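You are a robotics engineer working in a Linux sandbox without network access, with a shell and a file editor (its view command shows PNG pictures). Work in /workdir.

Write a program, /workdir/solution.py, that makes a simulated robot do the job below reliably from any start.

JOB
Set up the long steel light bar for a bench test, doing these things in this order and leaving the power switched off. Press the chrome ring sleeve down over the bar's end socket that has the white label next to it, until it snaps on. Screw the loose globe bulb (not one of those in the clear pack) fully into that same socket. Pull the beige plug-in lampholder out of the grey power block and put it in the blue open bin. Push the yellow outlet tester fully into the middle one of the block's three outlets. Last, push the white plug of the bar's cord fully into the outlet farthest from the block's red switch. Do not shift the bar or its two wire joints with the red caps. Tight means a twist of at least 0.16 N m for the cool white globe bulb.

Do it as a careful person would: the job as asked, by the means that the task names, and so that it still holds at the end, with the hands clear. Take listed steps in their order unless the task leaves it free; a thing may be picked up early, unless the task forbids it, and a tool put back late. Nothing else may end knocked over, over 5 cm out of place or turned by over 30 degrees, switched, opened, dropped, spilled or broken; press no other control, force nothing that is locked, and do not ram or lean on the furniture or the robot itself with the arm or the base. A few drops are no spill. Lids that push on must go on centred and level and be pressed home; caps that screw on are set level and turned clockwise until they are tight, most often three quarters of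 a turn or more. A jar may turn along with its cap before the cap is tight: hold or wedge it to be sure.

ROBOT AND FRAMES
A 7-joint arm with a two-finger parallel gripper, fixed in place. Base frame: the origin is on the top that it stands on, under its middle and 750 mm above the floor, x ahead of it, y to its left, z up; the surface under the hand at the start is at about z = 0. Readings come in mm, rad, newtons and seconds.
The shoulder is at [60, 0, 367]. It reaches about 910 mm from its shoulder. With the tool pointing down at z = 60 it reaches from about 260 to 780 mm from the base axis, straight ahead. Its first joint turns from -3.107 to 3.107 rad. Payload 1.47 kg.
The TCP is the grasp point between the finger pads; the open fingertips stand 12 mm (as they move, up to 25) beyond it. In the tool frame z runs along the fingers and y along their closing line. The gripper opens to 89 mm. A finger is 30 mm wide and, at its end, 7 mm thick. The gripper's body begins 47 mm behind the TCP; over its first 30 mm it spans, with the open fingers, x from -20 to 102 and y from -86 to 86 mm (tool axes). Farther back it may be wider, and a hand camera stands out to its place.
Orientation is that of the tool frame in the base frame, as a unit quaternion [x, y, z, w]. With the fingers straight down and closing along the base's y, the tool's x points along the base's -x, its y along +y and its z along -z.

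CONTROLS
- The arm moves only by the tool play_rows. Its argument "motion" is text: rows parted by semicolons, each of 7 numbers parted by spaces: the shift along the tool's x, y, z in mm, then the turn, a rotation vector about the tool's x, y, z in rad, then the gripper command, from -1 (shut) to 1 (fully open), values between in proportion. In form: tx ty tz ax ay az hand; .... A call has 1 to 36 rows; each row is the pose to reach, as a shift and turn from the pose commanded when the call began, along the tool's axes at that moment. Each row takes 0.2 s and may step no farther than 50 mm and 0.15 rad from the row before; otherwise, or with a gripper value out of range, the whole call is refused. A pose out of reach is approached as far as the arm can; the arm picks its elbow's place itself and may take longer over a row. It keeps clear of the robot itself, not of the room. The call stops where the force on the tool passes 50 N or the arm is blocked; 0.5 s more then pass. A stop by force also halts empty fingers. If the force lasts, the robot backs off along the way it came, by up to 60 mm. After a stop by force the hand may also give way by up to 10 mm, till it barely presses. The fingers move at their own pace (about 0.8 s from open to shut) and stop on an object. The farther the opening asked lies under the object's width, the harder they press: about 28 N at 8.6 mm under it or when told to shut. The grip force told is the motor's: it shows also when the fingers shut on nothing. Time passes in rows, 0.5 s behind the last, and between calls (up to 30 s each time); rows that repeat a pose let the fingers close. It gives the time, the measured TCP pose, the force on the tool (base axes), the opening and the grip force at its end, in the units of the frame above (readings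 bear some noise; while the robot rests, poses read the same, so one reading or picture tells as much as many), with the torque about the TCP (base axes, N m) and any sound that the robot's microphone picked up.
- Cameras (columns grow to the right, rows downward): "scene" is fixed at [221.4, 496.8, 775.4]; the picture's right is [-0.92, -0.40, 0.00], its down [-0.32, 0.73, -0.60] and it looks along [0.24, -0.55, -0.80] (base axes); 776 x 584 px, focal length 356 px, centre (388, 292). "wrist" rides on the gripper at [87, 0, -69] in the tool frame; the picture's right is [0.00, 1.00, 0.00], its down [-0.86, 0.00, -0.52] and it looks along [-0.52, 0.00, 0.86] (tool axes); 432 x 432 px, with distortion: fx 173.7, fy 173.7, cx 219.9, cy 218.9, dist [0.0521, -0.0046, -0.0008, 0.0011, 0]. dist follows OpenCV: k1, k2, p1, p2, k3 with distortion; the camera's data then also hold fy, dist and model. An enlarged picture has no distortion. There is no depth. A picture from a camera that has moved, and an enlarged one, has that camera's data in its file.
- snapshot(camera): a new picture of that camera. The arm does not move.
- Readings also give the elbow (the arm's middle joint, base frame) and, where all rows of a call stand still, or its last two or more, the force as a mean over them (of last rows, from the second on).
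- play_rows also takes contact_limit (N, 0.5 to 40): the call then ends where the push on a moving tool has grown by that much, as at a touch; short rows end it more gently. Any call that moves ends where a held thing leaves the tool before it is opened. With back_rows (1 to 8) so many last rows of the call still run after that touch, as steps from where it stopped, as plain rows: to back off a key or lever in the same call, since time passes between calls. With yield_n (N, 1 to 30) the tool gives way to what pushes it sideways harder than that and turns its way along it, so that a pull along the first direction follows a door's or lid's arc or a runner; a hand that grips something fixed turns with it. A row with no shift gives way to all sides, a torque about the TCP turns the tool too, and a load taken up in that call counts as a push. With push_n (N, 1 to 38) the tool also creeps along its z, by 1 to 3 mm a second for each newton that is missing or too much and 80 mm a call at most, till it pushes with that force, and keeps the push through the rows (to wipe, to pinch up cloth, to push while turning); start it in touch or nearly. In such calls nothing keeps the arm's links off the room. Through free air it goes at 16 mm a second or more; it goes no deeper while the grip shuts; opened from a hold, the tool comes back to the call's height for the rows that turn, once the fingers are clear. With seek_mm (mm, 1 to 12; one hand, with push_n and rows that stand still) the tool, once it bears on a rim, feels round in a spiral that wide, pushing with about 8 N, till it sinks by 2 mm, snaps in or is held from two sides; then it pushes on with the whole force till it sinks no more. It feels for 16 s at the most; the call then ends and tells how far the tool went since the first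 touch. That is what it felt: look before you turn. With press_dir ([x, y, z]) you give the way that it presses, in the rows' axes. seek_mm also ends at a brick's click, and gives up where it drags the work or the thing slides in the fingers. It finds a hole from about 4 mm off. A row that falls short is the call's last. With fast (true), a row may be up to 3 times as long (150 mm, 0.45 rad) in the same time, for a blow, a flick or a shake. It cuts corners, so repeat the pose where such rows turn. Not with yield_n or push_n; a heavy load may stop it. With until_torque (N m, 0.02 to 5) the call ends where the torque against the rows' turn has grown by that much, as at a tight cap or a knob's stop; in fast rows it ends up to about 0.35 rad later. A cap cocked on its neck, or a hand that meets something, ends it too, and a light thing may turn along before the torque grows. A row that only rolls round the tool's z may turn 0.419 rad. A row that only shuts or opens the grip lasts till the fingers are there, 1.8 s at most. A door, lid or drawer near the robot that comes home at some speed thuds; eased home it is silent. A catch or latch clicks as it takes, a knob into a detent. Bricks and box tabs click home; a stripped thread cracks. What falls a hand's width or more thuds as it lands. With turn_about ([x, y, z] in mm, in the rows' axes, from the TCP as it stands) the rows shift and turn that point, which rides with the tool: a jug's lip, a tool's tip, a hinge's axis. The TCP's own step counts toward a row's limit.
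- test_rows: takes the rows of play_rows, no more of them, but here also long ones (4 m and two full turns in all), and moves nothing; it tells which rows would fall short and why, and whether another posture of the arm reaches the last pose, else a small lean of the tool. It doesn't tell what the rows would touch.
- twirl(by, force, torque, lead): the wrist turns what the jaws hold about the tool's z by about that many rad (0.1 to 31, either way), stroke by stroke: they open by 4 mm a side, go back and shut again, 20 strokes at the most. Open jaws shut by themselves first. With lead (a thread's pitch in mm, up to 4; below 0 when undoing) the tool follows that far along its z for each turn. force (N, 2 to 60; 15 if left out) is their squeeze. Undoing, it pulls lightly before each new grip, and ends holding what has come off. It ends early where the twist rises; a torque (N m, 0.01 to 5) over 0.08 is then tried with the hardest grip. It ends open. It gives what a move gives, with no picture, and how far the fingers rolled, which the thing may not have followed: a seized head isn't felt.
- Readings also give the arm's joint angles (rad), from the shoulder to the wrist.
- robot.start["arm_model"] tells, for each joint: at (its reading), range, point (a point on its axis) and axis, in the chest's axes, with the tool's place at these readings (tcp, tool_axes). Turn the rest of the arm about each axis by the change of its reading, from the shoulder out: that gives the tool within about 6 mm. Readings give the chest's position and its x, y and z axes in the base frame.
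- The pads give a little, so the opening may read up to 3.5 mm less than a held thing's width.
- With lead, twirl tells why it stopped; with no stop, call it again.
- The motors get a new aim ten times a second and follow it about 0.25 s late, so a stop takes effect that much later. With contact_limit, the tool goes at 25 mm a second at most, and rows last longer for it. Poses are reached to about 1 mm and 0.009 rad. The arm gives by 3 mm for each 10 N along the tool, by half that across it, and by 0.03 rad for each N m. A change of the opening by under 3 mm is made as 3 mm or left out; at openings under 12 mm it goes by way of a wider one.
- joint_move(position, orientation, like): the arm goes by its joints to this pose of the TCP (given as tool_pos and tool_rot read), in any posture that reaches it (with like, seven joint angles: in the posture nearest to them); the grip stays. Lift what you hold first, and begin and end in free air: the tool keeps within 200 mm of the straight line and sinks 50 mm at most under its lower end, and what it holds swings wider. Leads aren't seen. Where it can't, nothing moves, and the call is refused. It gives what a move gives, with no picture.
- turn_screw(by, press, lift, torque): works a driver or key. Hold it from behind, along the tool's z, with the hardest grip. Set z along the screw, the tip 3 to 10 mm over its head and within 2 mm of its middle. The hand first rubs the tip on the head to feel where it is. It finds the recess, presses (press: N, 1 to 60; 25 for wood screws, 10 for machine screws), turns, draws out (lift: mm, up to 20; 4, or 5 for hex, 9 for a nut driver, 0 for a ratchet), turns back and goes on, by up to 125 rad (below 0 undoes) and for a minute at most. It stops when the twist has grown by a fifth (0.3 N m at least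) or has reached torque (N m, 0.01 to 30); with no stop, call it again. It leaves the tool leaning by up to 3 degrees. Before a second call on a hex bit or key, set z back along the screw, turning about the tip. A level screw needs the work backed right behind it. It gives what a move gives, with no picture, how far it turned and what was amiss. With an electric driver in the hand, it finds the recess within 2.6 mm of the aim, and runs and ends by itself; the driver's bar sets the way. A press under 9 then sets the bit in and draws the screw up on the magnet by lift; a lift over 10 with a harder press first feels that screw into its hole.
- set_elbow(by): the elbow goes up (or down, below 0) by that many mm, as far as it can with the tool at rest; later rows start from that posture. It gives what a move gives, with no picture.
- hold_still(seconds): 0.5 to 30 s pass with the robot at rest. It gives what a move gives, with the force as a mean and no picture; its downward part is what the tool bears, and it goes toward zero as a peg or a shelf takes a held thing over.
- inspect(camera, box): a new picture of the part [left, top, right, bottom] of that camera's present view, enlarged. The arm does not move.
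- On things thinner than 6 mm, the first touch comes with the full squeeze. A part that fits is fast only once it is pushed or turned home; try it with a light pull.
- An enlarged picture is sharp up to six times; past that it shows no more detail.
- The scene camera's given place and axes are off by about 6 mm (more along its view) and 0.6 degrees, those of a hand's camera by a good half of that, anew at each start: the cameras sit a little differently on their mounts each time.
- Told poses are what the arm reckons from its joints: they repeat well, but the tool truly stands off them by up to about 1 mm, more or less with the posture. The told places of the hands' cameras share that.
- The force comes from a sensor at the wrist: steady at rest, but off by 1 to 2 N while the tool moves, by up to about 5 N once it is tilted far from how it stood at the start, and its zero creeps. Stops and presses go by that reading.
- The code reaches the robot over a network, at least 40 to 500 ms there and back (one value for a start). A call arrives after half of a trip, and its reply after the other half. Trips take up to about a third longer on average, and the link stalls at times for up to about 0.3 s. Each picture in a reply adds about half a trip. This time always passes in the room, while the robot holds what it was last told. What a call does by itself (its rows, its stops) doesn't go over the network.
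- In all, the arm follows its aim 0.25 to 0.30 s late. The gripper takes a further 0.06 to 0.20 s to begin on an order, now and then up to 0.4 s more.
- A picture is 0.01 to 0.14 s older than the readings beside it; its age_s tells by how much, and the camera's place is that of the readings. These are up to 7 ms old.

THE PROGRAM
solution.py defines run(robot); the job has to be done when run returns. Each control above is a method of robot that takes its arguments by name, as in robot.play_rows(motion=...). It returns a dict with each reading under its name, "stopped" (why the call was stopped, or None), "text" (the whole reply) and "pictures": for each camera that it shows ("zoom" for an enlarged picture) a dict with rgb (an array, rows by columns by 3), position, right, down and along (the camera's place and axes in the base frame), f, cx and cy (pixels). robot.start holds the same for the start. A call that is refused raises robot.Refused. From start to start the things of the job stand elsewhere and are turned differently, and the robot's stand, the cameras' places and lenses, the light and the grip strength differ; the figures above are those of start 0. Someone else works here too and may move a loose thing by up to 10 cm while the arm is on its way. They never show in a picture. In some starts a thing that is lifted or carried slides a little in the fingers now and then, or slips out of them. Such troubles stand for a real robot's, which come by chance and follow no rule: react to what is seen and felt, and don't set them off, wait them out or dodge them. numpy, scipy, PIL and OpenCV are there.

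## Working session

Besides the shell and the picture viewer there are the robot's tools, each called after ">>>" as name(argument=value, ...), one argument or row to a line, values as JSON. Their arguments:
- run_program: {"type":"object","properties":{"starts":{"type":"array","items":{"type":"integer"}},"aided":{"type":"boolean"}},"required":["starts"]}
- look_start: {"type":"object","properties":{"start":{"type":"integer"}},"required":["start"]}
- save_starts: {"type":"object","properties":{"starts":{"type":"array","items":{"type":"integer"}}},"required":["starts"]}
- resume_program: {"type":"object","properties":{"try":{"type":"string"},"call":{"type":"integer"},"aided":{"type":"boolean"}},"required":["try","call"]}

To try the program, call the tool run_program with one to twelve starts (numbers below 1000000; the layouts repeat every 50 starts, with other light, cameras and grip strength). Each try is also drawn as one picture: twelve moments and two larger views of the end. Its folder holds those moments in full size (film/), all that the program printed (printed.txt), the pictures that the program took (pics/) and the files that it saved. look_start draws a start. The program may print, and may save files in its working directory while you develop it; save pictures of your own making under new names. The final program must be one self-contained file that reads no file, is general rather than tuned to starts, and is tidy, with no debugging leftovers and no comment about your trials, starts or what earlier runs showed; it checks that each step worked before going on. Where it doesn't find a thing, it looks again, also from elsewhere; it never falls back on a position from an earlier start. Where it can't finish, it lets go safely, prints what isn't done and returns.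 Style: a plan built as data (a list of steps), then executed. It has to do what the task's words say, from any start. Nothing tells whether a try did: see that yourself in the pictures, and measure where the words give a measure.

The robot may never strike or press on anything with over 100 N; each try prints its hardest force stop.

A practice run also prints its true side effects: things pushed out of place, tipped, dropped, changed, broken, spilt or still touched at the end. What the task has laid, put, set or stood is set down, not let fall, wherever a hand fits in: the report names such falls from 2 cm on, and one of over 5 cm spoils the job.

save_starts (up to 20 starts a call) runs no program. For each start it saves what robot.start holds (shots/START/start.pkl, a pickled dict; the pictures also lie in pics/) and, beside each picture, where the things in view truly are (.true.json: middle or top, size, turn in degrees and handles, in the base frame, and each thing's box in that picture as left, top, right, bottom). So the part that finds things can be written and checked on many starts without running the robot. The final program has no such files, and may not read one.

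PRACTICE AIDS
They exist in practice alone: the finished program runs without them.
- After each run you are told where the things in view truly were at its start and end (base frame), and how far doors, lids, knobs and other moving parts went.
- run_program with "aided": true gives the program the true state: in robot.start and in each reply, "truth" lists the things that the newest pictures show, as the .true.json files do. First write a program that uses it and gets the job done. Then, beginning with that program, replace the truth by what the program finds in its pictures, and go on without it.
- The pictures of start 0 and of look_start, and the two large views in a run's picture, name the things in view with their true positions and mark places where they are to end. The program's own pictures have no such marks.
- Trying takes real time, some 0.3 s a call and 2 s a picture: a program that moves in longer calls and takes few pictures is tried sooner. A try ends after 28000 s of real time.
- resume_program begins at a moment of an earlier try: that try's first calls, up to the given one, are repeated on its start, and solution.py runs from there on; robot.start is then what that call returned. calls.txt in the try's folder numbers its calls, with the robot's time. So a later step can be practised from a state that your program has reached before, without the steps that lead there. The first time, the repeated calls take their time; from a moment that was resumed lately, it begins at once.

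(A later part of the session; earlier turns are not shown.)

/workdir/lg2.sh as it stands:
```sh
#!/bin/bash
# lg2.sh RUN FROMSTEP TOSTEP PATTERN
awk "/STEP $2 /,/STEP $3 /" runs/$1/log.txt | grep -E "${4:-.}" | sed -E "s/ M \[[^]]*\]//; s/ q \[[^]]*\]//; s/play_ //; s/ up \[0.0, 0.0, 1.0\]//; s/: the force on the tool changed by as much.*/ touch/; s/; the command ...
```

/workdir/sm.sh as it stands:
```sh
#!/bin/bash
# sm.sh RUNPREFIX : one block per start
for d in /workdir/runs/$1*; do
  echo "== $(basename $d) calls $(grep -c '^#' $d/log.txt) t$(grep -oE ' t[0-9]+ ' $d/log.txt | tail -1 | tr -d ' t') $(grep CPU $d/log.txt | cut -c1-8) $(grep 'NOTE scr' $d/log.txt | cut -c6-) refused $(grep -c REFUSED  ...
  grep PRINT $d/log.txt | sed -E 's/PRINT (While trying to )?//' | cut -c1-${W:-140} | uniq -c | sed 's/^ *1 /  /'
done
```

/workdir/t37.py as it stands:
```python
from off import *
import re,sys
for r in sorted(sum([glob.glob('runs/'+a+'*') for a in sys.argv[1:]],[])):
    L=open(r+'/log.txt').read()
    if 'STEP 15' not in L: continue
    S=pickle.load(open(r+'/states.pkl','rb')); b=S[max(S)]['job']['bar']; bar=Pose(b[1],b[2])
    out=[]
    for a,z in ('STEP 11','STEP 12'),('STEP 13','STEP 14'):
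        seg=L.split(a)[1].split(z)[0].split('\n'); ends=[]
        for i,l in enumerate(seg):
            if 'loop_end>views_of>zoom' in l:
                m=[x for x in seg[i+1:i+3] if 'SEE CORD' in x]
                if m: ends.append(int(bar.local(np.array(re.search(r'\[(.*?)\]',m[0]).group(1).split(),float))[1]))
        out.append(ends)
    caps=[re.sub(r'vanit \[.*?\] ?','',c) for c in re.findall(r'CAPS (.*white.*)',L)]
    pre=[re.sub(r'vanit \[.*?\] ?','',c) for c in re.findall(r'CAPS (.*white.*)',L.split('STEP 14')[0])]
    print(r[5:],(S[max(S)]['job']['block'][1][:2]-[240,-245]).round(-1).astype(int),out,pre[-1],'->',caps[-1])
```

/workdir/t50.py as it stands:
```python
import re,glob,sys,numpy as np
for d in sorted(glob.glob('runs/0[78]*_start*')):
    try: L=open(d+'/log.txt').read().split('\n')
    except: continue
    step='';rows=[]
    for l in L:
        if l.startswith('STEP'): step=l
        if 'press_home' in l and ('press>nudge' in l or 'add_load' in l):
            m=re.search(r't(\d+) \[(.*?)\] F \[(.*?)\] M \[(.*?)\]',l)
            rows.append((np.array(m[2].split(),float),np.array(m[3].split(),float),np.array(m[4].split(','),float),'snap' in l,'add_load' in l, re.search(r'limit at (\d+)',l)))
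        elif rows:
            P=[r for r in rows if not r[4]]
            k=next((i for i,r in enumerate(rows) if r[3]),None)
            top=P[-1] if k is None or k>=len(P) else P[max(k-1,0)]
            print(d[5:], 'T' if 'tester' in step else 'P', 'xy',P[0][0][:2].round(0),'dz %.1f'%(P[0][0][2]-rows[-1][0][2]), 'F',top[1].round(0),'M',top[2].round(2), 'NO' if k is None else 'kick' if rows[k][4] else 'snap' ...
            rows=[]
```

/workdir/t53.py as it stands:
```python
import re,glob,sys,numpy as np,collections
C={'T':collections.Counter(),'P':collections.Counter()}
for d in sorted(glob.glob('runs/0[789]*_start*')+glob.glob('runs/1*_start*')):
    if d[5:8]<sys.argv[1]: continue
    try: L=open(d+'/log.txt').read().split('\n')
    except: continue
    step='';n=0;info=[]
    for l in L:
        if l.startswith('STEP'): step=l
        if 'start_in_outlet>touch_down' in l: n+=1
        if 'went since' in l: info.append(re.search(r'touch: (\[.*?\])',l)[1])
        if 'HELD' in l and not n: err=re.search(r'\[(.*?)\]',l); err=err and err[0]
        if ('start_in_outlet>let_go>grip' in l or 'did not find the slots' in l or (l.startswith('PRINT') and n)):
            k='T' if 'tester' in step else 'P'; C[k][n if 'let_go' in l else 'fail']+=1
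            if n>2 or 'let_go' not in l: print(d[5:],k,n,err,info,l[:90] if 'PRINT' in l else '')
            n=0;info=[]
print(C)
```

>>> run_program(
  starts=[257,281,267,252,266,259,256,253,272,277],
  aided=true,
)

```text
start 257: the program ran to its end; ended at 1076 s after 631 calls; force stops 0; side effects: none; picture: runs/088_start257/film.png
truly, at the start (base frame, mm): fourth lampholder middle [279.0, 153.0, 17.0], turned to 0.0 degrees (shut -2.0, open 2.0); plug-in lampholder middle [240.0, -345.0, 53.0], turned -90.0 degrees; parts bin top [463.0, -437.0, 4.0], turned 163.0 degrees; outlet tester middle [328.0, -141.0, 14.0], turned -107.0 degrees; middle bench outlet middle [240.0, -295.0, 31.0], turned -90.0 degrees; extension cord plug middle [71.0, 270.0, 8.0], turned -91.0 degrees; left bench outlet middle [240.0, -245.0, 31.0], turned -90.0 degrees; cool white globe bulb middle [440.0, 0.0, 50.0], turned -90.0 degrees; battery cap middle [324.0, -227.0, 10.0], turned 99.0 degrees; parts dish middle [590.0, -255.0, 21.0], turned -90.0 degrees; mounting crossbar middle [375.0, 159.0, 1.0], turned -111.0 degrees; voltage pen middle [335.0, -300.0, 9.0], turned 99.0 degrees; voltage pen button middle [338.0, -314.0, 20.0], slid to -0.0 (shut 0.0, open 2.0); chrome socket sleeve middle [448.0, 227.0, 11.0], turned -90.0 degrees; packed mirror middle [623.0, 307.0, 280.0], turned -90.0 degrees
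truly, at the end (base frame, mm): fourth lampholder middle [279.0, 156.0, 17.0], turned to -0.1 degrees (shut -2.0, open 2.0); plug-in lampholder middle [465.0, -438.0, 33.0], turned -47.0 degrees; parts bin top [463.0, -437.0, 4.0], turned 163.0 degrees; outlet tester middle [236.0, -295.0, 59.0], turned -90.0 degrees; middle bench outlet middle [240.0, -295.0, 31.0], turned -90.0 degrees; extension cord plug middle [240.0, -245.0, 49.0], turned -91.0 degrees; left bench outlet middle [240.0, -245.0, 31.0], turned -90.0 degrees; cool white globe bulb middle [279.0, 156.0, 66.0], turned -82.0 degrees; chrome socket sleeve middle [279.0, 156.0, 33.0], turned -80.0 degrees; mounting crossbar middle [375.0, 159.0, 1.0], turned -111.0 degrees; battery cap middle [324.0, -227.0, 10.0], turned 99.0 degrees; packed mirror middle [623.0, 307.0, 280.0], turned -90.0 degrees; extension cord middle [164.0, 183.0, 14.0]; insulation offcut middle [580.0, -240.0, 16.0], turned 108.0 degrees; voltage pen middle [335.0, -300.0, 9.0], turned 99.0 degrees; insulation offcut middle [606.0, -238.0, 16.0], turned 108.0 degrees
truly, parts that move: fourth lampholder turns from -2 (shut) to 2 (open) degrees: 0 at the start, -0.1 to 0.1 on the way, -0.1 at the end; voltage pen button slides from 0 (shut) to 2 (open) mm: -0 at the start, -0 to -0 on the way, -0 at the end; power block switch turns from -12 (shut) to 12 (open) degrees: -12 at the start, -12 to -12 on the way, -12 at the end; dimmer knob turns from -135 (shut) to 135 (open) degrees: 135 at the start, 135 to 135 on the way, 135 at the end; test button slides from 0 (shut) to 3 (open) mm: -0 at the start, -0 to -0 on the way, -0 at the end; reset button slides from 0 (shut) to 3 (open) mm: -0 at the start, -0 to -0 on the way,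 -0 at the end; third lampholder turns from -2 (shut) to 2 (open) degrees: 0 at the start, 0 to 0 on the way, -0 at the end; desk lamp shade turns from 0 (shut) to 30 (open) degrees: -0 at the start, -0 to -0 on the way, -0 at the end
While trying to set the bulb in that socket: the bulb does not sit well in the fingers.
The job is done.

start 281: the program ran to its end; ended at 890 s after 578 calls; force stops 1, the hardest at 50 N; side effects: none; picture: runs/088_start281/film.png
truly, at the start (base frame, mm): fourth lampholder middle [279.0, 153.0, 17.0], turned to 0.0 degrees (shut -2.0, open 2.0); plug-in lampholder middle [240.0, -345.0, 53.0], turned -90.0 degrees; parts bin top [464.0, -450.0, 4.0], turned 178.0 degrees; outlet tester middle [328.0, -141.0, 14.0], turned -107.0 degrees; middle bench outlet middle [240.0, -295.0, 31.0], turned -90.0 degrees; extension cord plug middle [71.0, 270.0, 8.0], turned -91.0 degrees; left bench outlet middle [240.0, -245.0, 31.0], turned -90.0 degrees; cool white globe bulb middle [440.0, 0.0, 50.0], turned -90.0 degrees; battery cap middle [324.0, -227.0, 10.0], turned 99.0 degrees; parts dish middle [590.0, -255.0, 21.0], turned -90.0 degrees; voltage pen button middle [338.0, -314.0, 20.0], slid to -0.0 (shut 0.0, open 2.0); voltage pen middle [335.0, -300.0, 9.0], turned 99.0 degrees; mounting crossbar middle [375.0, 159.0, 1.0], turned -111.0 degrees; packed mirror middle [623.0, 307.0, 280.0], turned -90.0 degrees
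truly, at the end (base frame, mm): fourth lampholder middle [279.0, 155.0, 17.0], turned to -0.1 degrees (shut -2.0, open 2.0); plug-in lampholder middle [465.0, -453.0, 33.0], turned -29.0 degrees; parts bin top [464.0, -450.0, 4.0], turned 178.0 degrees; outlet tester middle [236.0, -295.0, 59.0], turned -90.0 degrees; middle bench outlet middle [240.0, -295.0, 31.0], turned -90.0 degrees; extension cord plug middle [240.0, -245.0, 49.0], turned -90.0 degrees; left bench outlet middle [240.0, -245.0, 31.0], turned -90.0 degrees; cool white globe bulb middle [279.0, 155.0, 66.0], turned -84.0 degrees; chrome socket sleeve middle [279.0, 155.0, 33.0], turned -82.0 degrees; mounting crossbar middle [375.0, 159.0, 1.0], turned -111.0 degrees; battery cap middle [324.0, -227.0, 10.0], turned 99.0 degrees; packed mirror middle [623.0, 307.0, 280.0], turned -90.0 degrees; extension cord middle [165.0, 183.0, 14.0]; insulation offcut middle [580.0, -240.0, 16.0], turned 108.0 degrees; voltage pen middle [335.0, -300.0, 9.0], turned 99.0 degrees; insulation offcut middle [606.0, -238.0, 16.0], turned 108.0 degrees
truly, parts that move: fourth lampholder turns from -2 (shut) to 2 (open) degrees: 0 at the start, -0.1 to 0 on the way, -0.1 at the end; voltage pen button slides from 0 (shut) to 2 (open) mm: -0 at the start, -0 to -0 on the way, -0 at the end; test button slides from 0 (shut) to 3 (open) mm: -0 at the start, -0 to -0 on the way, -0 at the end; power block switch turns from -12 (shut) to 12 (open) degrees: -12 at the start, -12 to -12 on the way, -12 at the end; dimmer knob turns from -135 (shut) to 135 (open) degrees: 135 at the start, 135 to 135 on the way, 135 at the end; reset button slides from 0 (shut) to 3 (open) mm: -0 at the start, -0 to -0 on the way, -0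 at the end; third lampholder turns from -2 (shut) to 2 (open) degrees: 0 at the start, 0 to 0 on the way, -0 at the end; desk lamp shade turns from 0 (shut) to 30 (open) degrees: -0 at the start, -0 to -0 on the way, -0 at the end
The job is done.

start 267: the program ran to its end; ended at 924 s after 519 calls; force stops 1, the hardest at 50 N; side effects: none; picture: runs/088_start267/film.png
truly, at the start (base frame, mm): fourth lampholder middle [279.0, 603.0, 17.0], turned to 0.0 degrees (shut -2.0, open 2.0); plug-in lampholder middle [240.0, 105.0, 53.0], turned -90.0 degrees; parts bin top [480.0, -33.0, 4.0], turned 180.0 degrees; outlet tester middle [329.0, 309.0, 14.0], turned -107.0 degrees; middle bench outlet middle [240.0, 155.0, 31.0], turned -90.0 degrees; extension cord plug middle [71.0, 720.0, 8.0], turned -91.0 degrees; left bench outlet middle [240.0, 205.0, 31.0], turned -90.0 degrees; test button middle [250.0, 66.0, 42.0], slid to -0.0 (shut 0.0, open 3.0); reset button middle [230.0, 66.0, 42.0], slid to -0.0 (shut 0.0, open 3.0); power block switch middle [240.0, 8.0, 44.0], turned to -12.0 degrees (shut -12.0, open 12.0); voltage pen middle [335.0, 150.0, 9.0], turned 99.0 degrees; battery cap middle [325.0, 223.0, 10.0], turned 99.0 degrees; parts bin middle [480.0, -33.0, 38.0], turned 180.0 degrees; dimmer knob middle [240.0, -63.0, 47.0], turned to 135.0 degrees (shut -135.0, open 135.0); cross screwdriver middle [345.0, -75.0, 15.0], turned -84.0 degrees; parts dish middle [590.0, 195.0, 21.0], turned -90.0 degrees
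truly, at the end (base frame, mm): plug-in lampholder middle [465.0, -26.0, 21.0], turned -105.0 degrees; parts bin top [480.0, -33.0, 4.0], turned 180.0 degrees; outlet tester middle [236.0, 155.0, 60.0], turned -90.0 degrees; middle bench outlet middle [240.0, 155.0, 31.0], turned -90.0 degrees; extension cord plug middle [240.0, 205.0, 49.0], turned -88.0 degrees; left bench outlet middle [240.0, 205.0, 31.0], turned -90.0 degrees; parts bin middle [480.0, -33.0, 38.0], turned 180.0 degrees; power block switch middle [240.0, 8.0, 44.0], turned to -12.0 degrees (shut -12.0, open 12.0); cross screwdriver middle [345.0, -75.0, 15.0], turned -84.0 degrees; test button middle [250.0, 66.0, 42.0], slid to -0.0 (shut 0.0, open 3.0); dimmer knob middle [240.0, -63.0, 47.0], turned to 135.0 degrees (shut -135.0, open 135.0); reset button middle [230.0, 66.0, 42.0], slid to -0.0 (shut 0.0, open 3.0); voltage pen middle [335.0, 150.0, 9.0], turned 99.0 degrees; cardboard bulb tray middle [605.0, -65.0, 14.0], turned -90.0 degrees; insulating tape middle [250.0, -172.0, 10.0], turned -90.0 degrees; battery cap middle [325.0, 223.0, 10.0], turned 99.0 degrees
truly, parts that move: fourth lampholder turns from -2 (shut) to 2 (open) degrees: 0 at the start, 0 to 0.2 on the way, 0 at the end; test button slides from 0 (shut) to 3 (open) mm: -0 at the start, -0 to -0 on the way, -0 at the end; reset button slides from 0 (shut) to 3 (open) mm: -0 at the start, -0 to -0 on the way, -0 at the end; power block switch turns from -12 (shut) to 12 (open) degrees: -12 at the start, -12 to -12 on the way, -12 at the end; dimmer knob turns from -135 (shut) to 135 (open) degrees: 135 at the start, 135 to 135 on the way, 135 at the end; glass cleaner trigger turns from 0 (shut) to 20 (open) degrees: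 -0 at the start, -0 to -0 on the way, -0 at the end; voltage pen button slides from 0 (shut) to 2 (open) mm: -0 at the start, -0 to -0 on the way, -0 at the end; third lampholder turns from -2 (shut) to 2 (open) degrees: 0 at the start, 0 to 0 on the way, 0 at the end
Looking again: the tester is no longer where it was.
The job is done.

start 252: the program ran to its end; ended at 746 s after 499 calls; force stops 0; side effects: none; picture: runs/088_start252/film.png
truly, at the start (base frame, mm): fourth lampholder middle [279.0, 603.0, 17.0], turned to 0.0 degrees (shut -2.0, open 2.0); plug-in lampholder middle [240.0, 105.0, 53.0], turned -90.0 degrees; parts bin top [423.0, 158.0, 4.0], turned 178.0 degrees; outlet tester middle [329.0, 309.0, 14.0], turned -107.0 degrees; middle bench outlet middle [240.0, 155.0, 31.0], turned -90.0 degrees; extension cord plug middle [71.0, 720.0, 8.0], turned -91.0 degrees; left bench outlet middle [240.0, 205.0, 31.0], turned -90.0 degrees; extension cord middle [169.0, 652.0, 5.0]; split cord end middle [188.0, 688.0, 2.0], turned -90.0 degrees; cool white globe bulb middle [440.0, 450.0, 50.0], turned -90.0 degrees; neutral cord tail middle [181.0, 735.0, 3.0]; mounting crossbar middle [375.0, 609.0, 1.0], turned -111.0 degrees; black lead middle [251.0, 762.0, 34.0]; live cord tail middle [197.0, 751.0, 3.0]; white lead middle [244.0, 766.0, 30.0]; third lampholder middle [264.0, 747.0, 17.0], turned to 0.0 degrees (shut -2.0, open 2.0)
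truly, at the end (base frame, mm): plug-in lampholder middle [410.0, 176.0, 22.0], turned -103.0 degrees; parts bin top [423.0, 158.0, 4.0], turned 178.0 degrees; outlet tester middle [236.0, 155.0, 59.0], turned -90.0 degrees; middle bench outlet middle [240.0, 155.0, 31.0], turned -90.0 degrees; extension cord plug middle [240.0, 205.0, 49.0], turned -90.0 degrees; left bench outlet middle [240.0, 205.0, 31.0], turned -90.0 degrees; power block switch middle [240.0, 8.0, 44.0], turned to -12.0 degrees (shut -12.0, open 12.0); cross screwdriver middle [345.0, -75.0, 15.0], turned -84.0 degrees; dimmer knob middle [240.0, -63.0, 47.0], turned to 135.0 degrees (shut -135.0, open 135.0); test button middle [250.0, 66.0, 42.0], slid to -0.0 (shut 0.0, open 3.0); reset button middle [230.0, 66.0, 42.0], slid to -0.0 (shut 0.0, open 3.0); parts bin middle [423.0, 158.0, 38.0], turned 178.0 degrees; voltage pen middle [335.0, 150.0, 9.0], turned 99.0 degrees; cardboard bulb tray middle [605.0, -65.0, 14.0], turned -90.0 degrees; glass cleaner trigger middle [564.0, -324.0, 275.0], turned to -0.0 degrees (shut 0.0, open 20.0); insulating tape middle [250.0, -172.0, 10.0], turned -90.0 degrees
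truly, parts that move: fourth lampholder turns from -2 (shut) to 2 (open) degrees: 0 at the start, 0 to 0.2 on the way, 0.1 at the end; third lampholder turns from -2 (shut) to 2 (open) degrees: 0 at the start, 0 to 0 on the way, 0 at the end; reset button slides from 0 (shut) to 3 (open) mm: -0 at the start, -0 to -0 on the way, -0 at the end; power block switch turns from -12 (shut) to 12 (open) degrees: -12 at the start, -12 to -12 on the way, -12 at the end; dimmer knob turns from -135 (shut) to 135 (open) degrees: 135 at the start, 135 to 135 on the way, 135 at the end; test button slides from 0 (shut) to 3 (open) mm: -0 at the start, -0 to -0 on the way, -0 at the end; glass cleaner trigger turns from 0 (shut) to 20 (open) degrees: -0 at the start, -0 to -0 on the way, -0 at the end; voltage pen button slides from 0 (shut) to 2 (open) mm: -0 at the start, -0 to -0 on the way, -0 at the end
The job is done.

start 266: the program ran to its end; ended at 901 s after 518 calls; force stops 0; side effects: none; picture: runs/088_start266/film.png
truly, at the start (base frame, mm): fourth lampholder middle [229.0, 203.0, 17.0], turned to 0.0 degrees (shut -2.0, open 2.0); plug-in lampholder middle [190.0, -295.0, 53.0], turned -90.0 degrees; parts bin top [422.0, -457.0, 4.0], turned -179.0 degrees; outlet tester middle [278.0, -91.0, 14.0], turned -107.0 degrees; middle bench outlet middle [190.0, -245.0, 31.0], turned -90.0 degrees; extension cord plug middle [21.0, 320.0, 8.0], turned -91.0 degrees; left bench outlet middle [190.0, -195.0, 31.0], turned -90.0 degrees; packed mirror middle [573.0, 357.0, 280.0], turned -90.0 degrees; chrome socket sleeve middle [398.0, 277.0, 11.0], turned -90.0 degrees; cool white globe bulb middle [390.0, 50.0, 50.0], turned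 -90.0 degrees; mounting crossbar middle [325.0, 209.0, 1.0], turned -111.0 degrees; desk lamp shade middle [332.0, 556.0, 403.0], turned to -0.0 degrees (shut 0.0, open 30.0); black lead middle [201.0, 362.0, 34.0]; third lampholder middle [214.0, 347.0, 17.0], turned to 0.0 degrees (shut -2.0, open 2.0); white lead middle [194.0, 366.0, 30.0]; vanity light bar middle [207.0, 419.0, 10.0], turned -84.0 degrees
truly, at the end (base frame, mm): parts bin top [422.0, -457.0, 4.0], turned -179.0 degrees; outlet tester middle [186.0, -245.0, 59.0], turned -90.0 degrees; middle bench outlet middle [190.0, -245.0, 31.0], turned -90.0 degrees; extension cord plug middle [190.0, -195.0, 49.0], turned -91.0 degrees; left bench outlet middle [190.0, -195.0, 31.0], turned -90.0 degrees; cool white globe bulb middle [232.0, 205.0, 66.0], turned -85.0 degrees; battery cap middle [274.0, -177.0, 10.0], turned 99.0 degrees; mounting crossbar middle [325.0, 209.0, 1.0], turned -111.0 degrees; chrome socket sleeve middle [232.0, 205.0, 33.0], turned -90.0 degrees; parts dish middle [540.0, -205.0, 21.0], turned -90.0 degrees; insulation offcut middle [552.0, -215.0, 16.0], turned 108.0 degrees; packed mirror middle [573.0, 357.0, 280.0], turned -90.0 degrees; voltage pen middle [285.0, -250.0, 9.0], turned 99.0 degrees
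truly, parts that move: fourth lampholder turns from -2 (shut) to 2 (open) degrees: 0 at the start, -0.2 to 0 on the way, -0.2 at the end; desk lamp shade turns from 0 (shut) to 30 (open) degrees: -0 at the start, -0 to -0 on the way, -0 at the end; third lampholder turns from -2 (shut) to 2 (open) degrees: 0 at the start, 0 to 0 on the way, 0 at the end; test button slides from 0 (shut) to 3 (open) mm: -0 at the start, -0 to -0 on the way, -0 at the end; power block switch turns from -12 (shut) to 12 (open) degrees: -12 at the start, -12 to -12 on the way, -12 at the end; dimmer knob turns from -135 (shut) to 135 (open) degrees: 135 at the start, 135 to 135 on the way, 135 at the end; reset button slides from 0 (shut) to 3 (open) mm: -0 at the start, -0 to -0 on the way, -0 at the end; voltage pen button slides from 0 (shut) to 2 (open) mm: -0 at the start, -0 to -0 on the way, -0 at the end
The job is done.

start 259: the program ran to its end; ended at 768 s after 505 calls; force stops 1, the hardest at 50 N; side effects: none; picture: runs/088_start259/film.png
truly, at the start (base frame, mm): fourth lampholder middle [229.0, 253.0, 17.0], turned to 0.0 degrees (shut -2.0, open 2.0); plug-in lampholder middle [190.0, -245.0, 53.0], turned -90.0 degrees; parts bin top [410.0, -342.0, 4.0], turned -166.0 degrees; outlet tester middle [278.0, -41.0, 14.0], turned -107.0 degrees; middle bench outlet middle [190.0, -195.0, 31.0], turned -90.0 degrees; extension cord plug middle [21.0, 370.0, 8.0], turned -91.0 degrees; left bench outlet middle [190.0, -145.0, 31.0], turned -90.0 degrees; cool white globe bulb middle [390.0, 100.0, 50.0], turned -90.0 degrees; parts dish middle [540.0, -155.0, 21.0], turned -90.0 degrees; battery cap middle [275.0, -127.0, 10.0],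 turned 99.0 degrees; voltage pen button middle [288.0, -214.0, 20.0], slid to -0.0 (shut 0.0, open 2.0); voltage pen middle [285.0, -200.0, 9.0], turned 99.0 degrees; parts bin middle [410.0, -342.0, 38.0], turned -166.0 degrees
truly, at the end (base frame, mm): fourth lampholder middle [231.0, 256.0, 17.0], turned to -0.1 degrees (shut -2.0, open 2.0); plug-in lampholder middle [412.0, -344.0, 33.0], turned -16.0 degrees; parts bin top [410.0, -342.0, 4.0], turned -166.0 degrees; outlet tester middle [187.0, -195.0, 60.0], turned -90.0 degrees; middle bench outlet middle [190.0, -195.0, 31.0], turned -90.0 degrees; extension cord plug middle [189.0, -145.0, 49.0], turned -90.0 degrees; left bench outlet middle [190.0, -145.0, 31.0], turned -90.0 degrees; battery cap middle [275.0, -127.0, 10.0], turned 99.0 degrees; parts dish middle [540.0, -155.0, 21.0], turned -90.0 degrees; voltage pen middle [285.0, -200.0, 9.0], turned 99.0 degrees; cool white globe bulb middle [231.0, 256.0, 66.0], turned -81.0 degrees; mounting crossbar middle [325.0, 259.0, 1.0], turned -111.0 degrees; chrome socket sleeve middle [231.0, 256.0, 33.0], turned -90.0 degrees; test button middle [200.0, -284.0, 42.0], slid to -0.0 (shut 0.0, open 3.0); reset button middle [180.0, -284.0, 42.0], slid to -0.0 (shut 0.0, open 3.0); parts bin middle [410.0, -342.0, 38.0], turned -166.0 degrees
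truly, parts that move: fourth lampholder turns from -2 (shut) to 2 (open) degrees: 0 at the start, -0.1 to 0 on the way, -0.1 at the end; voltage pen button slides from 0 (shut) to 2 (open) mm: -0 at the start, -0 to -0 on the way, -0 at the end; power block switch turns from -12 (shut) to 12 (open) degrees: -12 at the start, -12 to -12 on the way, -12 at the end; dimmer knob turns from -135 (shut) to 135 (open) degrees: 135 at the start, 135 to 135 on the way, 135 at the end; test button slides from 0 (shut) to 3 (open) mm: -0 at the start, -0 to -0 on the way, -0 at the end; reset button slides from 0 (shut) to 3 (open) mm: -0 at the start, -0 to -0 on the way, -0 at the end; third lampholder turns from -2 (shut) to 2 (open) degrees: 0 at the start, 0 to 0 on the way, 0 at the end; desk lamp shade turns from 0 (shut) to 30 (open) degrees: -0 at the start, -0 to -0 on the way, -0 at the end
The job is done.

start 256: the program ran to its end; ended at 778 s after 514 calls; force stops 0; side effects: none; picture: runs/088_start256/film.png
truly, at the start (base frame, mm): fourth lampholder middle [279.0, 253.0, 17.0], turned to 0.0 degrees (shut -2.0, open 2.0); plug-in lampholder middle [240.0, -245.0, 53.0], turned -90.0 degrees; parts bin top [471.0, -337.0, 4.0], turned 179.0 degrees; outlet tester middle [328.0, -41.0, 14.0], turned -107.0 degrees; middle bench outlet middle [240.0, -195.0, 31.0], turned -90.0 degrees; extension cord plug middle [71.0, 370.0, 8.0], turned -91.0 degrees; left bench outlet middle [240.0, -145.0, 31.0], turned -90.0 degrees; voltage pen button middle [338.0, -214.0, 20.0], slid to -0.0 (shut 0.0, open 2.0); battery cap middle [325.0, -127.0, 10.0], turned 99.0 degrees; voltage pen middle [335.0, -200.0, 9.0], turned 99.0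 degrees; parts dish middle [590.0, -155.0, 21.0], turned -90.0 degrees; cool white globe bulb middle [440.0, 100.0, 50.0], turned -90.0 degrees; parts bin middle [471.0, -337.0, 38.0], turned 179.0 degrees; test button middle [250.0, -284.0, 42.0], slid to -0.0 (shut 0.0, open 3.0); power block switch middle [240.0, -342.0, 44.0], turned to -12.0 degrees (shut -12.0, open 12.0); cross screwdriver middle [345.0, -425.0, 15.0], turned -84.0 degrees
truly, at the end (base frame, mm): fourth lampholder middle [280.0, 255.0, 17.0], turned to -0.2 degrees (shut -2.0, open 2.0); plug-in lampholder middle [471.0, -336.0, 33.0], turned -31.0 degrees; parts bin top [471.0, -337.0, 4.0], turned 179.0 degrees; outlet tester middle [236.0, -195.0, 59.0], turned -90.0 degrees; middle bench outlet middle [240.0, -195.0, 31.0], turned -90.0 degrees; extension cord plug middle [240.0, -145.0, 49.0], turned -90.0 degrees; left bench outlet middle [240.0, -145.0, 31.0], turned -90.0 degrees; battery cap middle [325.0, -127.0, 10.0], turned 99.0 degrees; voltage pen middle [335.0, -200.0, 9.0], turned 99.0 degrees; cool white globe bulb middle [280.0, 255.0, 66.0], turned -83.0 degrees; insulation offcut middle [580.0, -140.0, 16.0], turned 108.0 degrees; insulation offcut middle [606.0, -138.0, 16.0], turned 108.0 degrees; parts dish middle [590.0, -155.0, 21.0], turned -90.0 degrees; chrome socket sleeve middle [280.0, 255.0, 33.0], turned -90.0 degrees; insulation offcut middle [602.0, -165.0, 16.0], turned 108.0 degrees; mounting crossbar middle [375.0, 259.0, 1.0], turned -111.0 degrees
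truly, parts that move: fourth lampholder turns from -2 (shut) to 2 (open) degrees: 0 at the start, -0.2 to 0 on the way, -0.2 at the end; voltage pen button slides from 0 (shut) to 2 (open) mm: -0 at the start, -0 to -0 on the way, -0 at the end; test button slides from 0 (shut) to 3 (open) mm: -0 at the start, -0 to -0 on the way, -0 at the end; power block switch turns from -12 (shut) to 12 (open) degrees: -12 at the start, -12 to -12 on the way, -12 at the end; dimmer knob turns from -135 (shut) to 135 (open) degrees: 135 at the start, 135 to 135 on the way, 135 at the end; reset button slides from 0 (shut) to 3 (open) mm: -0 at the start, -0 to -0 on the way, -0 at the end; third lampholder turns from -2 (shut) to 2 (open) degrees: 0 at the start, 0 to 0 on the way, -0 at the end; second lampholder turns from -2 (shut) to 2 (open) degrees: -0 at the start, -0 to -0 on the way, -0 at the end
The job is done.

start 253: the program ran to its end; ended at 961 s after 538 calls; force stops 0; side effects: none; picture: runs/088_start253/film.png
truly, at the start (base frame, mm): fourth lampholder middle [279.0, 203.0, 17.0], turned to 0.0 degrees (shut -2.0, open 2.0); plug-in lampholder middle [240.0, -295.0, 53.0], turned -90.0 degrees; outlet tester middle [328.0, -91.0, 14.0], turned -107.0 degrees; middle bench outlet middle [240.0, -245.0, 31.0], turned -90.0 degrees; extension cord plug middle [71.0, 320.0, 8.0], turned -91.0 degrees; left bench outlet middle [240.0, -195.0, 31.0], turned -90.0 degrees; packed mirror middle [623.0, 357.0, 280.0], turned -90.0 degrees; cool white globe bulb middle [440.0, 50.0, 50.0], turned -90.0 degrees; chrome socket sleeve middle [448.0, 277.0, 11.0], turned -90.0 degrees; mounting crossbar middle [375.0, 209.0, 1.0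], turned -111.0 degrees; desk lamp shade middle [382.0, 556.0, 403.0], turned to -0.0 degrees (shut 0.0, open 30.0); black lead middle [251.0, 362.0, 34.0]; third lampholder middle [264.0, 347.0, 17.0], turned to 0.0 degrees (shut -2.0, open 2.0); white lead middle [244.0, 366.0, 30.0]; split cord end middle [188.0, 288.0, 2.0], turned -90.0 degrees; extension cord middle [169.0, 252.0, 5.0]
truly, at the end (base frame, mm): plug-in lampholder middle [474.0, -424.0, 33.0], turned -34.0 degrees; parts bin top [472.0, -422.0, 4.0], turned 176.0 degrees; outlet tester middle [236.0, -245.0, 59.0], turned -90.0 degrees; middle bench outlet middle [240.0, -245.0, 31.0], turned -90.0 degrees; extension cord plug middle [240.0, -195.0, 49.0], turned -90.0 degrees; left bench outlet middle [240.0, -195.0, 31.0], turned -90.0 degrees; cool white globe bulb middle [283.0, 206.0, 66.0], turned -91.0 degrees; battery cap middle [324.0, -177.0, 10.0], turned 99.0 degrees; chrome socket sleeve middle [283.0, 206.0, 33.0], turned -91.0 degrees; mounting crossbar middle [375.0, 209.0, 1.0], turned -111.0 degrees; voltage pen middle [335.0, -250.0, 9.0], turned 99.0 degrees; insulation offcut middle [580.0, -190.0, 16.0], turned 108.0 degrees; insulation offcut middle [606.0, -188.0, 16.0], turned 108.0 degrees; parts dish middle [590.0, -205.0, 21.0], turned -90.0 degrees; insulation offcut middle [602.0, -215.0, 16.0], turned 108.0 degrees; packed mirror middle [623.0, 357.0, 280.0], turned -90.0 degrees
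truly, parts that move: fourth lampholder turns from -2 (shut) to 2 (open) degrees: 0 at the start, -0.5 to 0 on the way, -0.5 at the end; desk lamp shade turns from 0 (shut) to 30 (open) degrees: -0 at the start, -0 to -0 on the way, -0 at the end; third lampholder turns from -2 (shut) to 2 (open) degrees: 0 at the start, 0 to 0 on the way, 0 at the end; test button slides from 0 (shut) to 3 (open) mm: -0 at the start, -0 to -0 on the way, -0 at the end; power block switch turns from -12 (shut) to 12 (open) degrees: -12 at the start, -12 to -12 on the way, -12 at the end; dimmer knob turns from -135 (shut) to 135 (open) degrees: 135 at the start, 135 to 135 on the way, 135 at the end; reset button slides from 0 (shut) to 3 (open) mm: -0 at the start, -0 to -0 on the way, -0 at the end; glass cleaner trigger turns from 0 (shut) to 20 (open) degrees: -0 at the start, -0 to -0 on the way, -0 at the end
The job is done.

start 272: the program ran to its end; ended at 797 s after 522 calls; force stops 0; side effects: none; picture: runs/088_start272/film.png
truly, at the start (base frame, mm): fourth lampholder middle [279.0, 203.0, 17.0], turned to 0.0 degrees (shut -2.0, open 2.0); plug-in lampholder middle [240.0, -295.0, 53.0], turned -90.0 degrees; parts bin top [445.0, -324.0, 4.0], turned 5.0 degrees; outlet tester middle [328.0, -91.0, 14.0], turned -107.0 degrees; middle bench outlet middle [240.0, -245.0, 31.0], turned -90.0 degrees; extension cord plug middle [71.0, 320.0, 8.0], turned -91.0 degrees; left bench outlet middle [240.0, -195.0, 31.0], turned -90.0 degrees; cool white globe bulb middle [440.0, 50.0, 50.0], turned -90.0 degrees; packed mirror middle [623.0, 357.0, 280.0], turned -90.0 degrees; mounting crossbar middle [375.0, 209.0, 1.0], turned -111.0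 degrees; chrome socket sleeve middle [448.0, 277.0, 11.0], turned -90.0 degrees; battery cap middle [324.0, -177.0, 10.0], turned 99.0 degrees; parts dish middle [590.0, -205.0, 21.0], turned -90.0 degrees; voltage pen middle [335.0, -250.0, 9.0], turned 99.0 degrees; voltage pen button middle [338.0, -264.0, 20.0], slid to -0.0 (shut 0.0, open 2.0)
truly, at the end (base frame, mm): fourth lampholder middle [279.0, 204.0, 17.0], turned to -0.1 degrees (shut -2.0, open 2.0); plug-in lampholder middle [445.0, -317.0, 33.0], turned -24.0 degrees; parts bin top [445.0, -324.0, 4.0], turned 5.0 degrees; outlet tester middle [236.0, -245.0, 59.0], turned -90.0 degrees; middle bench outlet middle [240.0, -245.0, 31.0], turned -90.0 degrees; extension cord plug middle [240.0, -195.0, 49.0], turned -89.0 degrees; left bench outlet middle [240.0, -195.0, 31.0], turned -90.0 degrees; cool white globe bulb middle [279.0, 204.0, 66.0], turned -82.0 degrees; battery cap middle [324.0, -177.0, 10.0], turned 99.0 degrees; chrome socket sleeve middle [279.0, 204.0, 33.0], turned -84.0 degrees; mounting crossbar middle [375.0, 209.0, 1.0], turned -111.0 degrees; voltage pen middle [335.0, -250.0, 9.0], turned 99.0 degrees; insulation offcut middle [572.0, -220.0, 16.0], turned 108.0 degrees; insulation offcut middle [606.0, -188.0, 16.0], turned 108.0 degrees; parts dish middle [590.0, -205.0, 21.0], turned -90.0 degrees; insulation offcut middle [602.0, -215.0, 16.0], turned 108.0 degrees
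truly, parts that move: fourth lampholder turns from -2 (shut) to 2 (open) degrees: 0 at the start, -0.1 to 0 on the way, -0.1 at the end; voltage pen button slides from 0 (shut) to 2 (open) mm: -0 at the start, -0 to -0 on the way, -0 at the end; third lampholder turns from -2 (shut) to 2 (open) degrees: 0 at the start, 0 to 0 on the way, 0 at the end; power block switch turns from -12 (shut) to 12 (open) degrees: -12 at the start, -12 to -12 on the way, -12 at the end; dimmer knob turns from -135 (shut) to 135 (open) degrees: 135 at the start, 135 to 135 on the way, 135 at the end; test button slides from 0 (shut) to 3 (open) mm: -0 at the start, -0 to -0 on the way, -0 at the end; reset button slides from 0 (shut) to 3 (open) mm: -0 at the start, -0 to -0 on the way, -0 at the end; desk lamp shade turns from 0 (shut) to 30 (open) degrees: -0 at the start, -0 to -0 on the way, -0 at the end
The job is done.

start 277: the program ran to its end; ended at 775 s after 499 calls; force stops 0; side effects: none; picture: runs/088_start277/film.png
truly, at the start (base frame, mm): fourth lampholder middle [279.0, 253.0, 17.0], turned to 0.0 degrees (shut -2.0, open 2.0); plug-in lampholder middle [240.0, -245.0, 53.0], turned -90.0 degrees; parts bin top [448.0, -279.0, 4.0], turned -179.0 degrees; outlet tester middle [328.0, -41.0, 14.0], turned -107.0 degrees; middle bench outlet middle [240.0, -195.0, 31.0], turned -90.0 degrees; extension cord plug middle [71.0, 370.0, 8.0], turned -91.0 degrees; left bench outlet middle [240.0, -145.0, 31.0], turned -90.0 degrees; packed mirror middle [623.0, 407.0, 280.0], turned -90.0 degrees; chrome socket sleeve middle [448.0, 327.0, 11.0], turned -90.0 degrees; mounting crossbar middle [375.0, 259.0, 1.0], turned -111.0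 degrees; cool white globe bulb middle [440.0, 100.0, 50.0], turned -90.0 degrees; desk lamp shade middle [382.0, 606.0, 403.0], turned to -0.0 degrees (shut 0.0, open 30.0); black lead middle [251.0, 412.0, 34.0]; third lampholder middle [264.0, 397.0, 17.0], turned to 0.0 degrees (shut -2.0, open 2.0); white lead middle [244.0, 416.0, 30.0]; desk lamp button middle [377.0, 629.0, 463.0], slid to -0.0 (shut 0.0, open 4.0)
truly, at the end (base frame, mm): plug-in lampholder middle [450.0, -281.0, 33.0], turned -29.0 degrees; parts bin top [448.0, -279.0, 4.0], turned -179.0 degrees; outlet tester middle [236.0, -195.0, 59.0], turned -90.0 degrees; middle bench outlet middle [240.0, -195.0, 31.0], turned -90.0 degrees; extension cord plug middle [239.0, -145.0, 49.0], turned -92.0 degrees; left bench outlet middle [240.0, -145.0, 31.0], turned -90.0 degrees; battery cap middle [325.0, -127.0, 10.0], turned 99.0 degrees; voltage pen middle [335.0, -200.0, 9.0], turned 99.0 degrees; cool white globe bulb middle [280.0, 255.0, 66.0], turned -83.0 degrees; insulation offcut middle [606.0, -138.0, 16.0], turned 108.0 degrees; parts dish middle [590.0, -155.0, 21.0], turned -90.0 degrees; chrome socket sleeve middle [280.0, 255.0, 33.0], turned -91.0 degrees; insulation offcut middle [602.0, -165.0, 16.0], turned 108.0 degrees; mounting crossbar middle [375.0, 259.0, 1.0], turned -111.0 degrees; parts bin middle [448.0, -279.0, 38.0], turned -179.0 degrees; test button middle [250.0, -284.0, 42.0], slid to -0.0 (shut 0.0, open 3.0)
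truly, parts that move: fourth lampholder turns from -2 (shut) to 2 (open) degrees: 0 at the start, -0.2 to 0 on the way, -0.2 at the end; desk lamp shade turns from 0 (shut) to 30 (open) degrees: -0 at the start, -0 to -0 on the way, -0 at the end; third lampholder turns from -2 (shut) to 2 (open) degrees: 0 at the start, 0 to 0 on the way, 0 at the end; desk lamp button slides from 0 (shut) to 4 (open) mm: -0 at the start, -0 to -0 on the way, -0 at the end; test button slides from 0 (shut) to 3 (open) mm: -0 at the start, -0 to -0 on the way, -0 at the end; power block switch turns from -12 (shut) to 12 (open) degrees: -12 at the start, -12 to -12 on the way, -12 at the end; dimmer knob turns from -135 (shut) to 135 (open) degrees: 135 at the start, 135 to 135 on the way, 135 at the end; reset button slides from 0 (shut) to 3 (open) mm: -0 at the start, -0 to -0 on the way, -0 at the end
The job is done.
```

```bash
cd /workdir; ./sm.sh 088; python t37.py 088; python t53.py 088; python t50.py | grep -E "^088" | grep -vE "snap \[\]"
```

```text
== 088_start252 calls 499 t746 CPU 79.7 screwed 11.1 refused 0 | black [2, 0] white [4, 12]
  The job is done.
== 088_start253 calls 538 t960 CPU 100. screwed 11.9 refused 0 | black [4, 0] white [5, 13]
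  The job is done.
== 088_start256 calls 514 t778 CPU 95.4 screwed 11.4 refused 0 | black [2, -2] white [3, 11]
  The job is done.
== 088_start257 calls 631 t1076 CPU 102. screwed 12.4 refused 1 | black [2, 2] white [3, 15]
  set the bulb in that socket: the bulb does not sit well in the fingers.
  The job is done.
== 088_start259 calls 505 t768 CPU 81.2 screwed 11.7 refused 1 | black [0, -4] white [1, 8]
  The job is done.
== 088_start266 calls 518 t901 CPU 97.1 screwed 12.5 refused 0 | black [2, -1] white [3, 11]
  The job is done.
== 088_start267 calls 519 t924 CPU 88.6 screwed 11.1 refused 0 | black [1, -3] white [1, 9]
  Looking again: the tester is no longer where it was.
  The job is done.
== 088_start272 calls 522 t797 CPU 91.9 screwed 11.8 refused 0 | black [1, -1] white [3, 10]
  The job is done.
== 088_start277 calls 499 t775 CPU 87.2 screwed 11.4 refused 0 | black [1, -3] white [2, 10]
  The job is done.
== 088_start281 calls 578 t890 CPU 98.7 screwed 12.4 refused 1 | black [3, 3] white [4, 16]
  The job is done.
088_start252 [  0 400] [[], []] black [1, 3] white [2, 3] -> black [2, 0] white [4, 12]
088_start253 [0 0] [[], []] black [2, 3] white [4, 3] -> black [4, 0] white [5, 13]
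088_start256 [ 0 50] [[], []] black [3, 5] white [3, 6] -> black [2, -2] white [3, 11]
088_start257 [  0 -50] [[], []] black [1, 3] white [2, 3] -> black [2, 2] white [3, 15]
088_start259 [-50  50] [[], []] black [4, 5] white [4, 7] -> black [0, -4] white [1, 8]
088_start266 [-50   0] [[], []] black [4, 7] white [3, 5] -> black [2, -1] white [3, 11]
088_start267 [  0 400] [[], []] black [2, 5] white [2, 4] -> black [1, -3] white [1, 9]
088_start272 [0 0] [[], []] black [0, 0] white [1, 0] -> black [1, -1] white [3, 10]
088_start277 [ 0 50] [[], []] black [2, 4] white [3, 4] -> black [1, -3] white [2, 10]
088_start281 [  0 -50] [[], []] black [2, 4] white [2, 4] -> black [3, 3] white [4, 16]
088_start253 T 3 [-1.  -0.4  0.5] ['[-0.2, -0.6, 0.1]', '[-3.3, -2.5, 0.0]', '[2.5, -0.2, -5.4]'] 
{'T': Counter({1: 7, 2: 2, 3: 1}), 'P': Counter({1: 10})}
088_start259 T xy [ 188. -188.] dz 5.7 F [ 2.  0. 28.] M [-0.24  0.01  0.03] snap ['50']
088_start267 T xy [230. 154.] dz 6.0 F [ 2.  1. 28.] M [-0.08 -0.29  0.05] snap ['50']
088_start281 P xy [ 240. -245.] dz 5.7 F [ 0.  0. 30.] M [-0.03  0.07  0.01] snap ['50']
```

```bash
cd /workdir; ls hooks.py 2>/dev/null; diff -r src src_v3 && echo "src = src_v3"; ls -d runs/08[89]* runs/09* 2>/dev/null | tr '\n' ' '; echo; for r in 088_start272 088_start281 088_start252; do echo == $r; grep -E "^STEP 1[0-9]|^STEP 9|CAPS.*white|NOTE caps" runs/$r/log.txt | sed 's/vanit [^]]*\]//' | uniq | cut -c1-70 | tr '\n' ';' | sed 's/STEP/\nSTEP/g; s/   CAPS//g'; echo; done
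```

```text
src = src_v3
runs/088_start252 runs/088_start253 runs/088_start256 runs/088_start257 runs/088_start259 runs/088_start266 runs/088_start267 runs/088_start272 runs/088_start277 runs/088_start281 
== 088_start272

STEP 9 note where the red caps lie after call 305; black [1, 1] white [0, 0];NOTE caps [169.9 394.5] [180.1 418.2];
STEP 10 make room round the plug after call 311; black [1, 1] white [0, 0];
STEP 11 bring the plug across the bar after call 316; black [1, 1] white [0, 0];
STEP 12 pay out slack cord after call 338; black [0, 0] white [1, 0];
STEP 13 draw the cord halfway after call 378;
STEP 14 pay out more cord after call 403; black [0, 0] white [1, 0]; black [0, 0] white [3, 8]; black [0, 0] white [3, 10];
STEP 15 push the plug into the outlet farthest from the switch after c;
STEP 16 leave the red caps where they were after call 512; black [1, -1] white [3, 10];NOTE caps [176.4 410.6];
STEP 17 take the hand away after call 518;
== 088_start281

STEP 9 note where the red caps lie after call 312; black [1, 1] white [0, 0];NOTE caps [167.9 344.4] [178.3 368.3];
STEP 10 make room round the plug after call 318; black [1, 1] white [0, 0]; black [1, 1] white [4, 0];
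STEP 11 bring the plug across the bar after call 335; black [1, 1] white [4, 0];
STEP 12 pay out slack cord after call 358; black [2, 4] white [2, 4];
STEP 13 draw the cord halfway after call 408;
STEP 14 pay out more cord after call 432; black [2, 4] white [2, 4]; black [2, 4]  white [2, 6]; black [2, 4] white [2, 6]; black [2, 4] white [4, 13]; black [3, 4] white [4, 15];
STEP 15 push the plug into the outlet farthest from the switch after c;
STEP 16 leave the red caps where they were after call 568; black [3, 3] white [4, 16];NOTE caps [175.7 364.3];
STEP 17 take the hand away after call 574;
== 088_start252

STEP 9 note where the red caps lie after call 283; black [1, 1] white [0, 1];NOTE caps [179.4 818. ] [169.1 794.5];
STEP 10 make room round the plug after call 288; black [1, 1] white [0, 1];
STEP 11 bring the plug across the bar after call 292; black [1, 1] white [0, 1];
STEP 12 pay out slack cord after call 314; black [1, 2] white [2, 3]; black [1, 3] white [2, 3];
STEP 13 draw the cord halfway after call 355;
STEP 14 pay out more cord after call 378; black [1, 3] white [2, 4]; black [1, 2] white [2, 6]; black [2, 2] white [4, 12];
STEP 15 push the plug into the outlet farthest from the switch after c;
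STEP 16 leave the red caps where they were after call 488; black [2, 0] white [4, 12];NOTE caps [176.5 812.1];
STEP 17 take the hand away after call 493;
```

```bash
cd /workdir; W=170 ./lg2.sh 088_start257 5 6 "PRINT|HELD|SEE|sink_into|lay" | head -40; grep -h REFUSED runs/088*/log.txt | cut -c1-220
```

```text
 SEE SOCKET 0.54 [278.6 155.9 41.5] yaw 6 TRUE [([279, 155, 17], None, None)]
 SEE BULB 0.58 [439.5 1.8 61.5] yaw 0 TRUE [([440, 0, 50], -90, 0)]
#106 set_bulb>fetch>pick>grip t167 [439.6 1.8 176.1] F [-0.1 -0.4 0.5] w 88.8 
 SEE BULB 0.53 [439.5 1.7 61.5] yaw 0 TRUE [([440, 0, 50], -90, 0)]
#108 set_bulb>fetch>pick>line t169 [439.3 1.4 116.6] F [ 0.1 0. -0.2] w 88.8 
 SEE BULB 0.50 [439.3 1.9 61.5] yaw 0 TRUE [([440, 0, 50], -90, 0)]
#110 set_bulb>fetch>pick>settle>line t170 [439.5 1.5 116.6] F [-0.1 0.1 -0.1] w 88.8 
#111 set_bulb>fetch>pick>line t173 [439.1 2.2 66.1] F [-0.1 -0.2 0. ] w 88.8 
#112 set_bulb>fetch>pick>grip t175 [439.1 2.2 66.5] F [ 0. -0.1 0.4] w 76.8 
#113 set_bulb>lift>line t176 [439.6 2.4 136.8] F [ 0.2 -0.1 -0.9] w 76.8 
#116 set_bulb>line_up>line t182 [278.2 155.4 125.7] F [ 0. 0.1 -0.5] w 76.8 
 HELD bulb world error of new held [-2.4 0.6 -1.2] tilt 3 
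PRINT While trying to set the bulb in that socket: the bulb does not sit well in the fingers.
#118 recover>line t183 [278.4 155.5 126. ] F [-0.1 -0.2 -0.5] w 76.8 
#119 joint recover>lay>lay>carry>approach>travel t185 [358.9 98.3 132.8] F [-0.1 0.1 -0.5] w 76.8 
#120 joint recover>lay>lay>carry>approach>travel t186 [419.5 6. 136.3] F [-0.2 -0.1 -0.7] w 76.8 
#121 recover>lay>lay>set_down>line t189 [419.6 6.2 86.1] F [-0.3 -0.2 -0.5] w 76.8 
#122 recover>lay>lay>set_down>touch_down>line t192 [419.9 6.6 68.3] F [ 0.2 -0.2 0.4] w 76.8 ["stopped in row 12 touch
#123 recover>lay>lay>set_down>let_go>grip t194 [419.9 6.6 68.3] F [0.1 0. 0. ] w 88.8 
#124 recover>lay>lay>set_down>let_go>line t195 [419. 6.3 118.7] F [ 0. 0. -0.1] w 88.8 
#125 recover>lay>lay>set_down>let_go>line t197 [419.6 6.3 178.4] F [-0.1 0. 0.2] w 88.8 
 SEE SOCKET 0.55 [278.2 156. 41.5] yaw 6 TRUE [([279, 155, 17], None, None)]
 SEE BULB 0.57 [414.2 10.4 61.5] yaw 0 TRUE [([415, 9, 50], -91, 0)]
#132 set_bulb>fetch>pick>grip t205 [414.6 10.7 176.4] F [-0.1 0.1 -0.2] w 88.8 
 SEE BULB 0.57 [414.2 10.3 61.5] yaw 0 TRUE [([415, 9, 50], -91, 0)]
#134 set_bulb>fetch>pick>line t207 [414.1 10. 116. ] F [ 0. -0.1 0. ] w 88.8 
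 SEE BULB 0.53 [413.7 10.5 61.5] yaw 0 TRUE [([415, 9, 50], -91, 0)]
#136 set_bulb>fetch>pick>settle>line t208 [414.1 10.4 116.3] F [-0.4 0. 0. ] w 88.8 
#137 set_bulb>fetch>pick>line t211 [414.2 10.7 66.2] F [-0.2 -0.1 0. ] w 88.8 
#138 set_bulb>fetch>pick>grip t213 [414.2 10.8 66.5] F [ 0. -0.2 0.1] w 76.8 
#139 set_bulb>lift>line t215 [414.1 11.4 136.7] F [-0.4 -0.2 -0.7] w 76.8 
#141 set_bulb>line_up>line t219 [278.9 155.8 125.4] F [-0.3 -0.1 -0.7] w 76.8 
 HELD bulb world error of new held [1.6 0.2 0.1] tilt 0 
#143 set_bulb>line_up>settle>line t221 [279.2 156. 116.4] F [-0.4 -0.2 -0.6] w 76.8 
#144 set_bulb>sink_into>slide_over>settle>line t222 [279.1 156. 116.2] F [-0.2 -0.1 -0.8] w 76.8 
#145 set_bulb>sink_into>touch_down>line t226 [278.3 155.7 90.8] F [-0.5 -1.4 0.4] w 76.8 ["stopped in row 15 touch
#146 set_bulb>nudge t227 [278.4 155.7 90.8] F [-2.8 -2. 4.1] w 76.8 
#147 set_bulb>screw>roll t230 [279. 155.8 89.5] F [-2.4 0.2 3. ] w 76.8 
#148 set_bulb>let_go>grip t232 [278.9 155.9 89.4] F [-0.4 0. -0.2] w 88.8 
#149 set_bulb>let_go>line t233 [279.2 156.3 139.1] F [-0.4 0. -0.4] w 88.8 
#5 joint_move REFUSED it found no way there; nothing moved survey>overlook>go>approach>travel [-1.2897748206413606, -0.6666672671639965, 0.00018819387791720233, 2.749610500184133, 4.912023453170839e-05, 0.796894097008928
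#5 joint_move REFUSED it found no way there; nothing moved survey>overlook>go>approach>travel [-1.2808127739009652, -0.6668898061701583, -6.19448034823198e-05, 2.749392882243169, -1.0101474807057358e-05, 0.79731531220742
#5 joint_move REFUSED it found no way there; nothing moved survey>overlook>go>approach>travel [-1.3097697253728344, -0.6667655126167688, 0.00013405609817992477, 2.749095212143494, 9.38774442543464e-05, 0.7974494898113044
```

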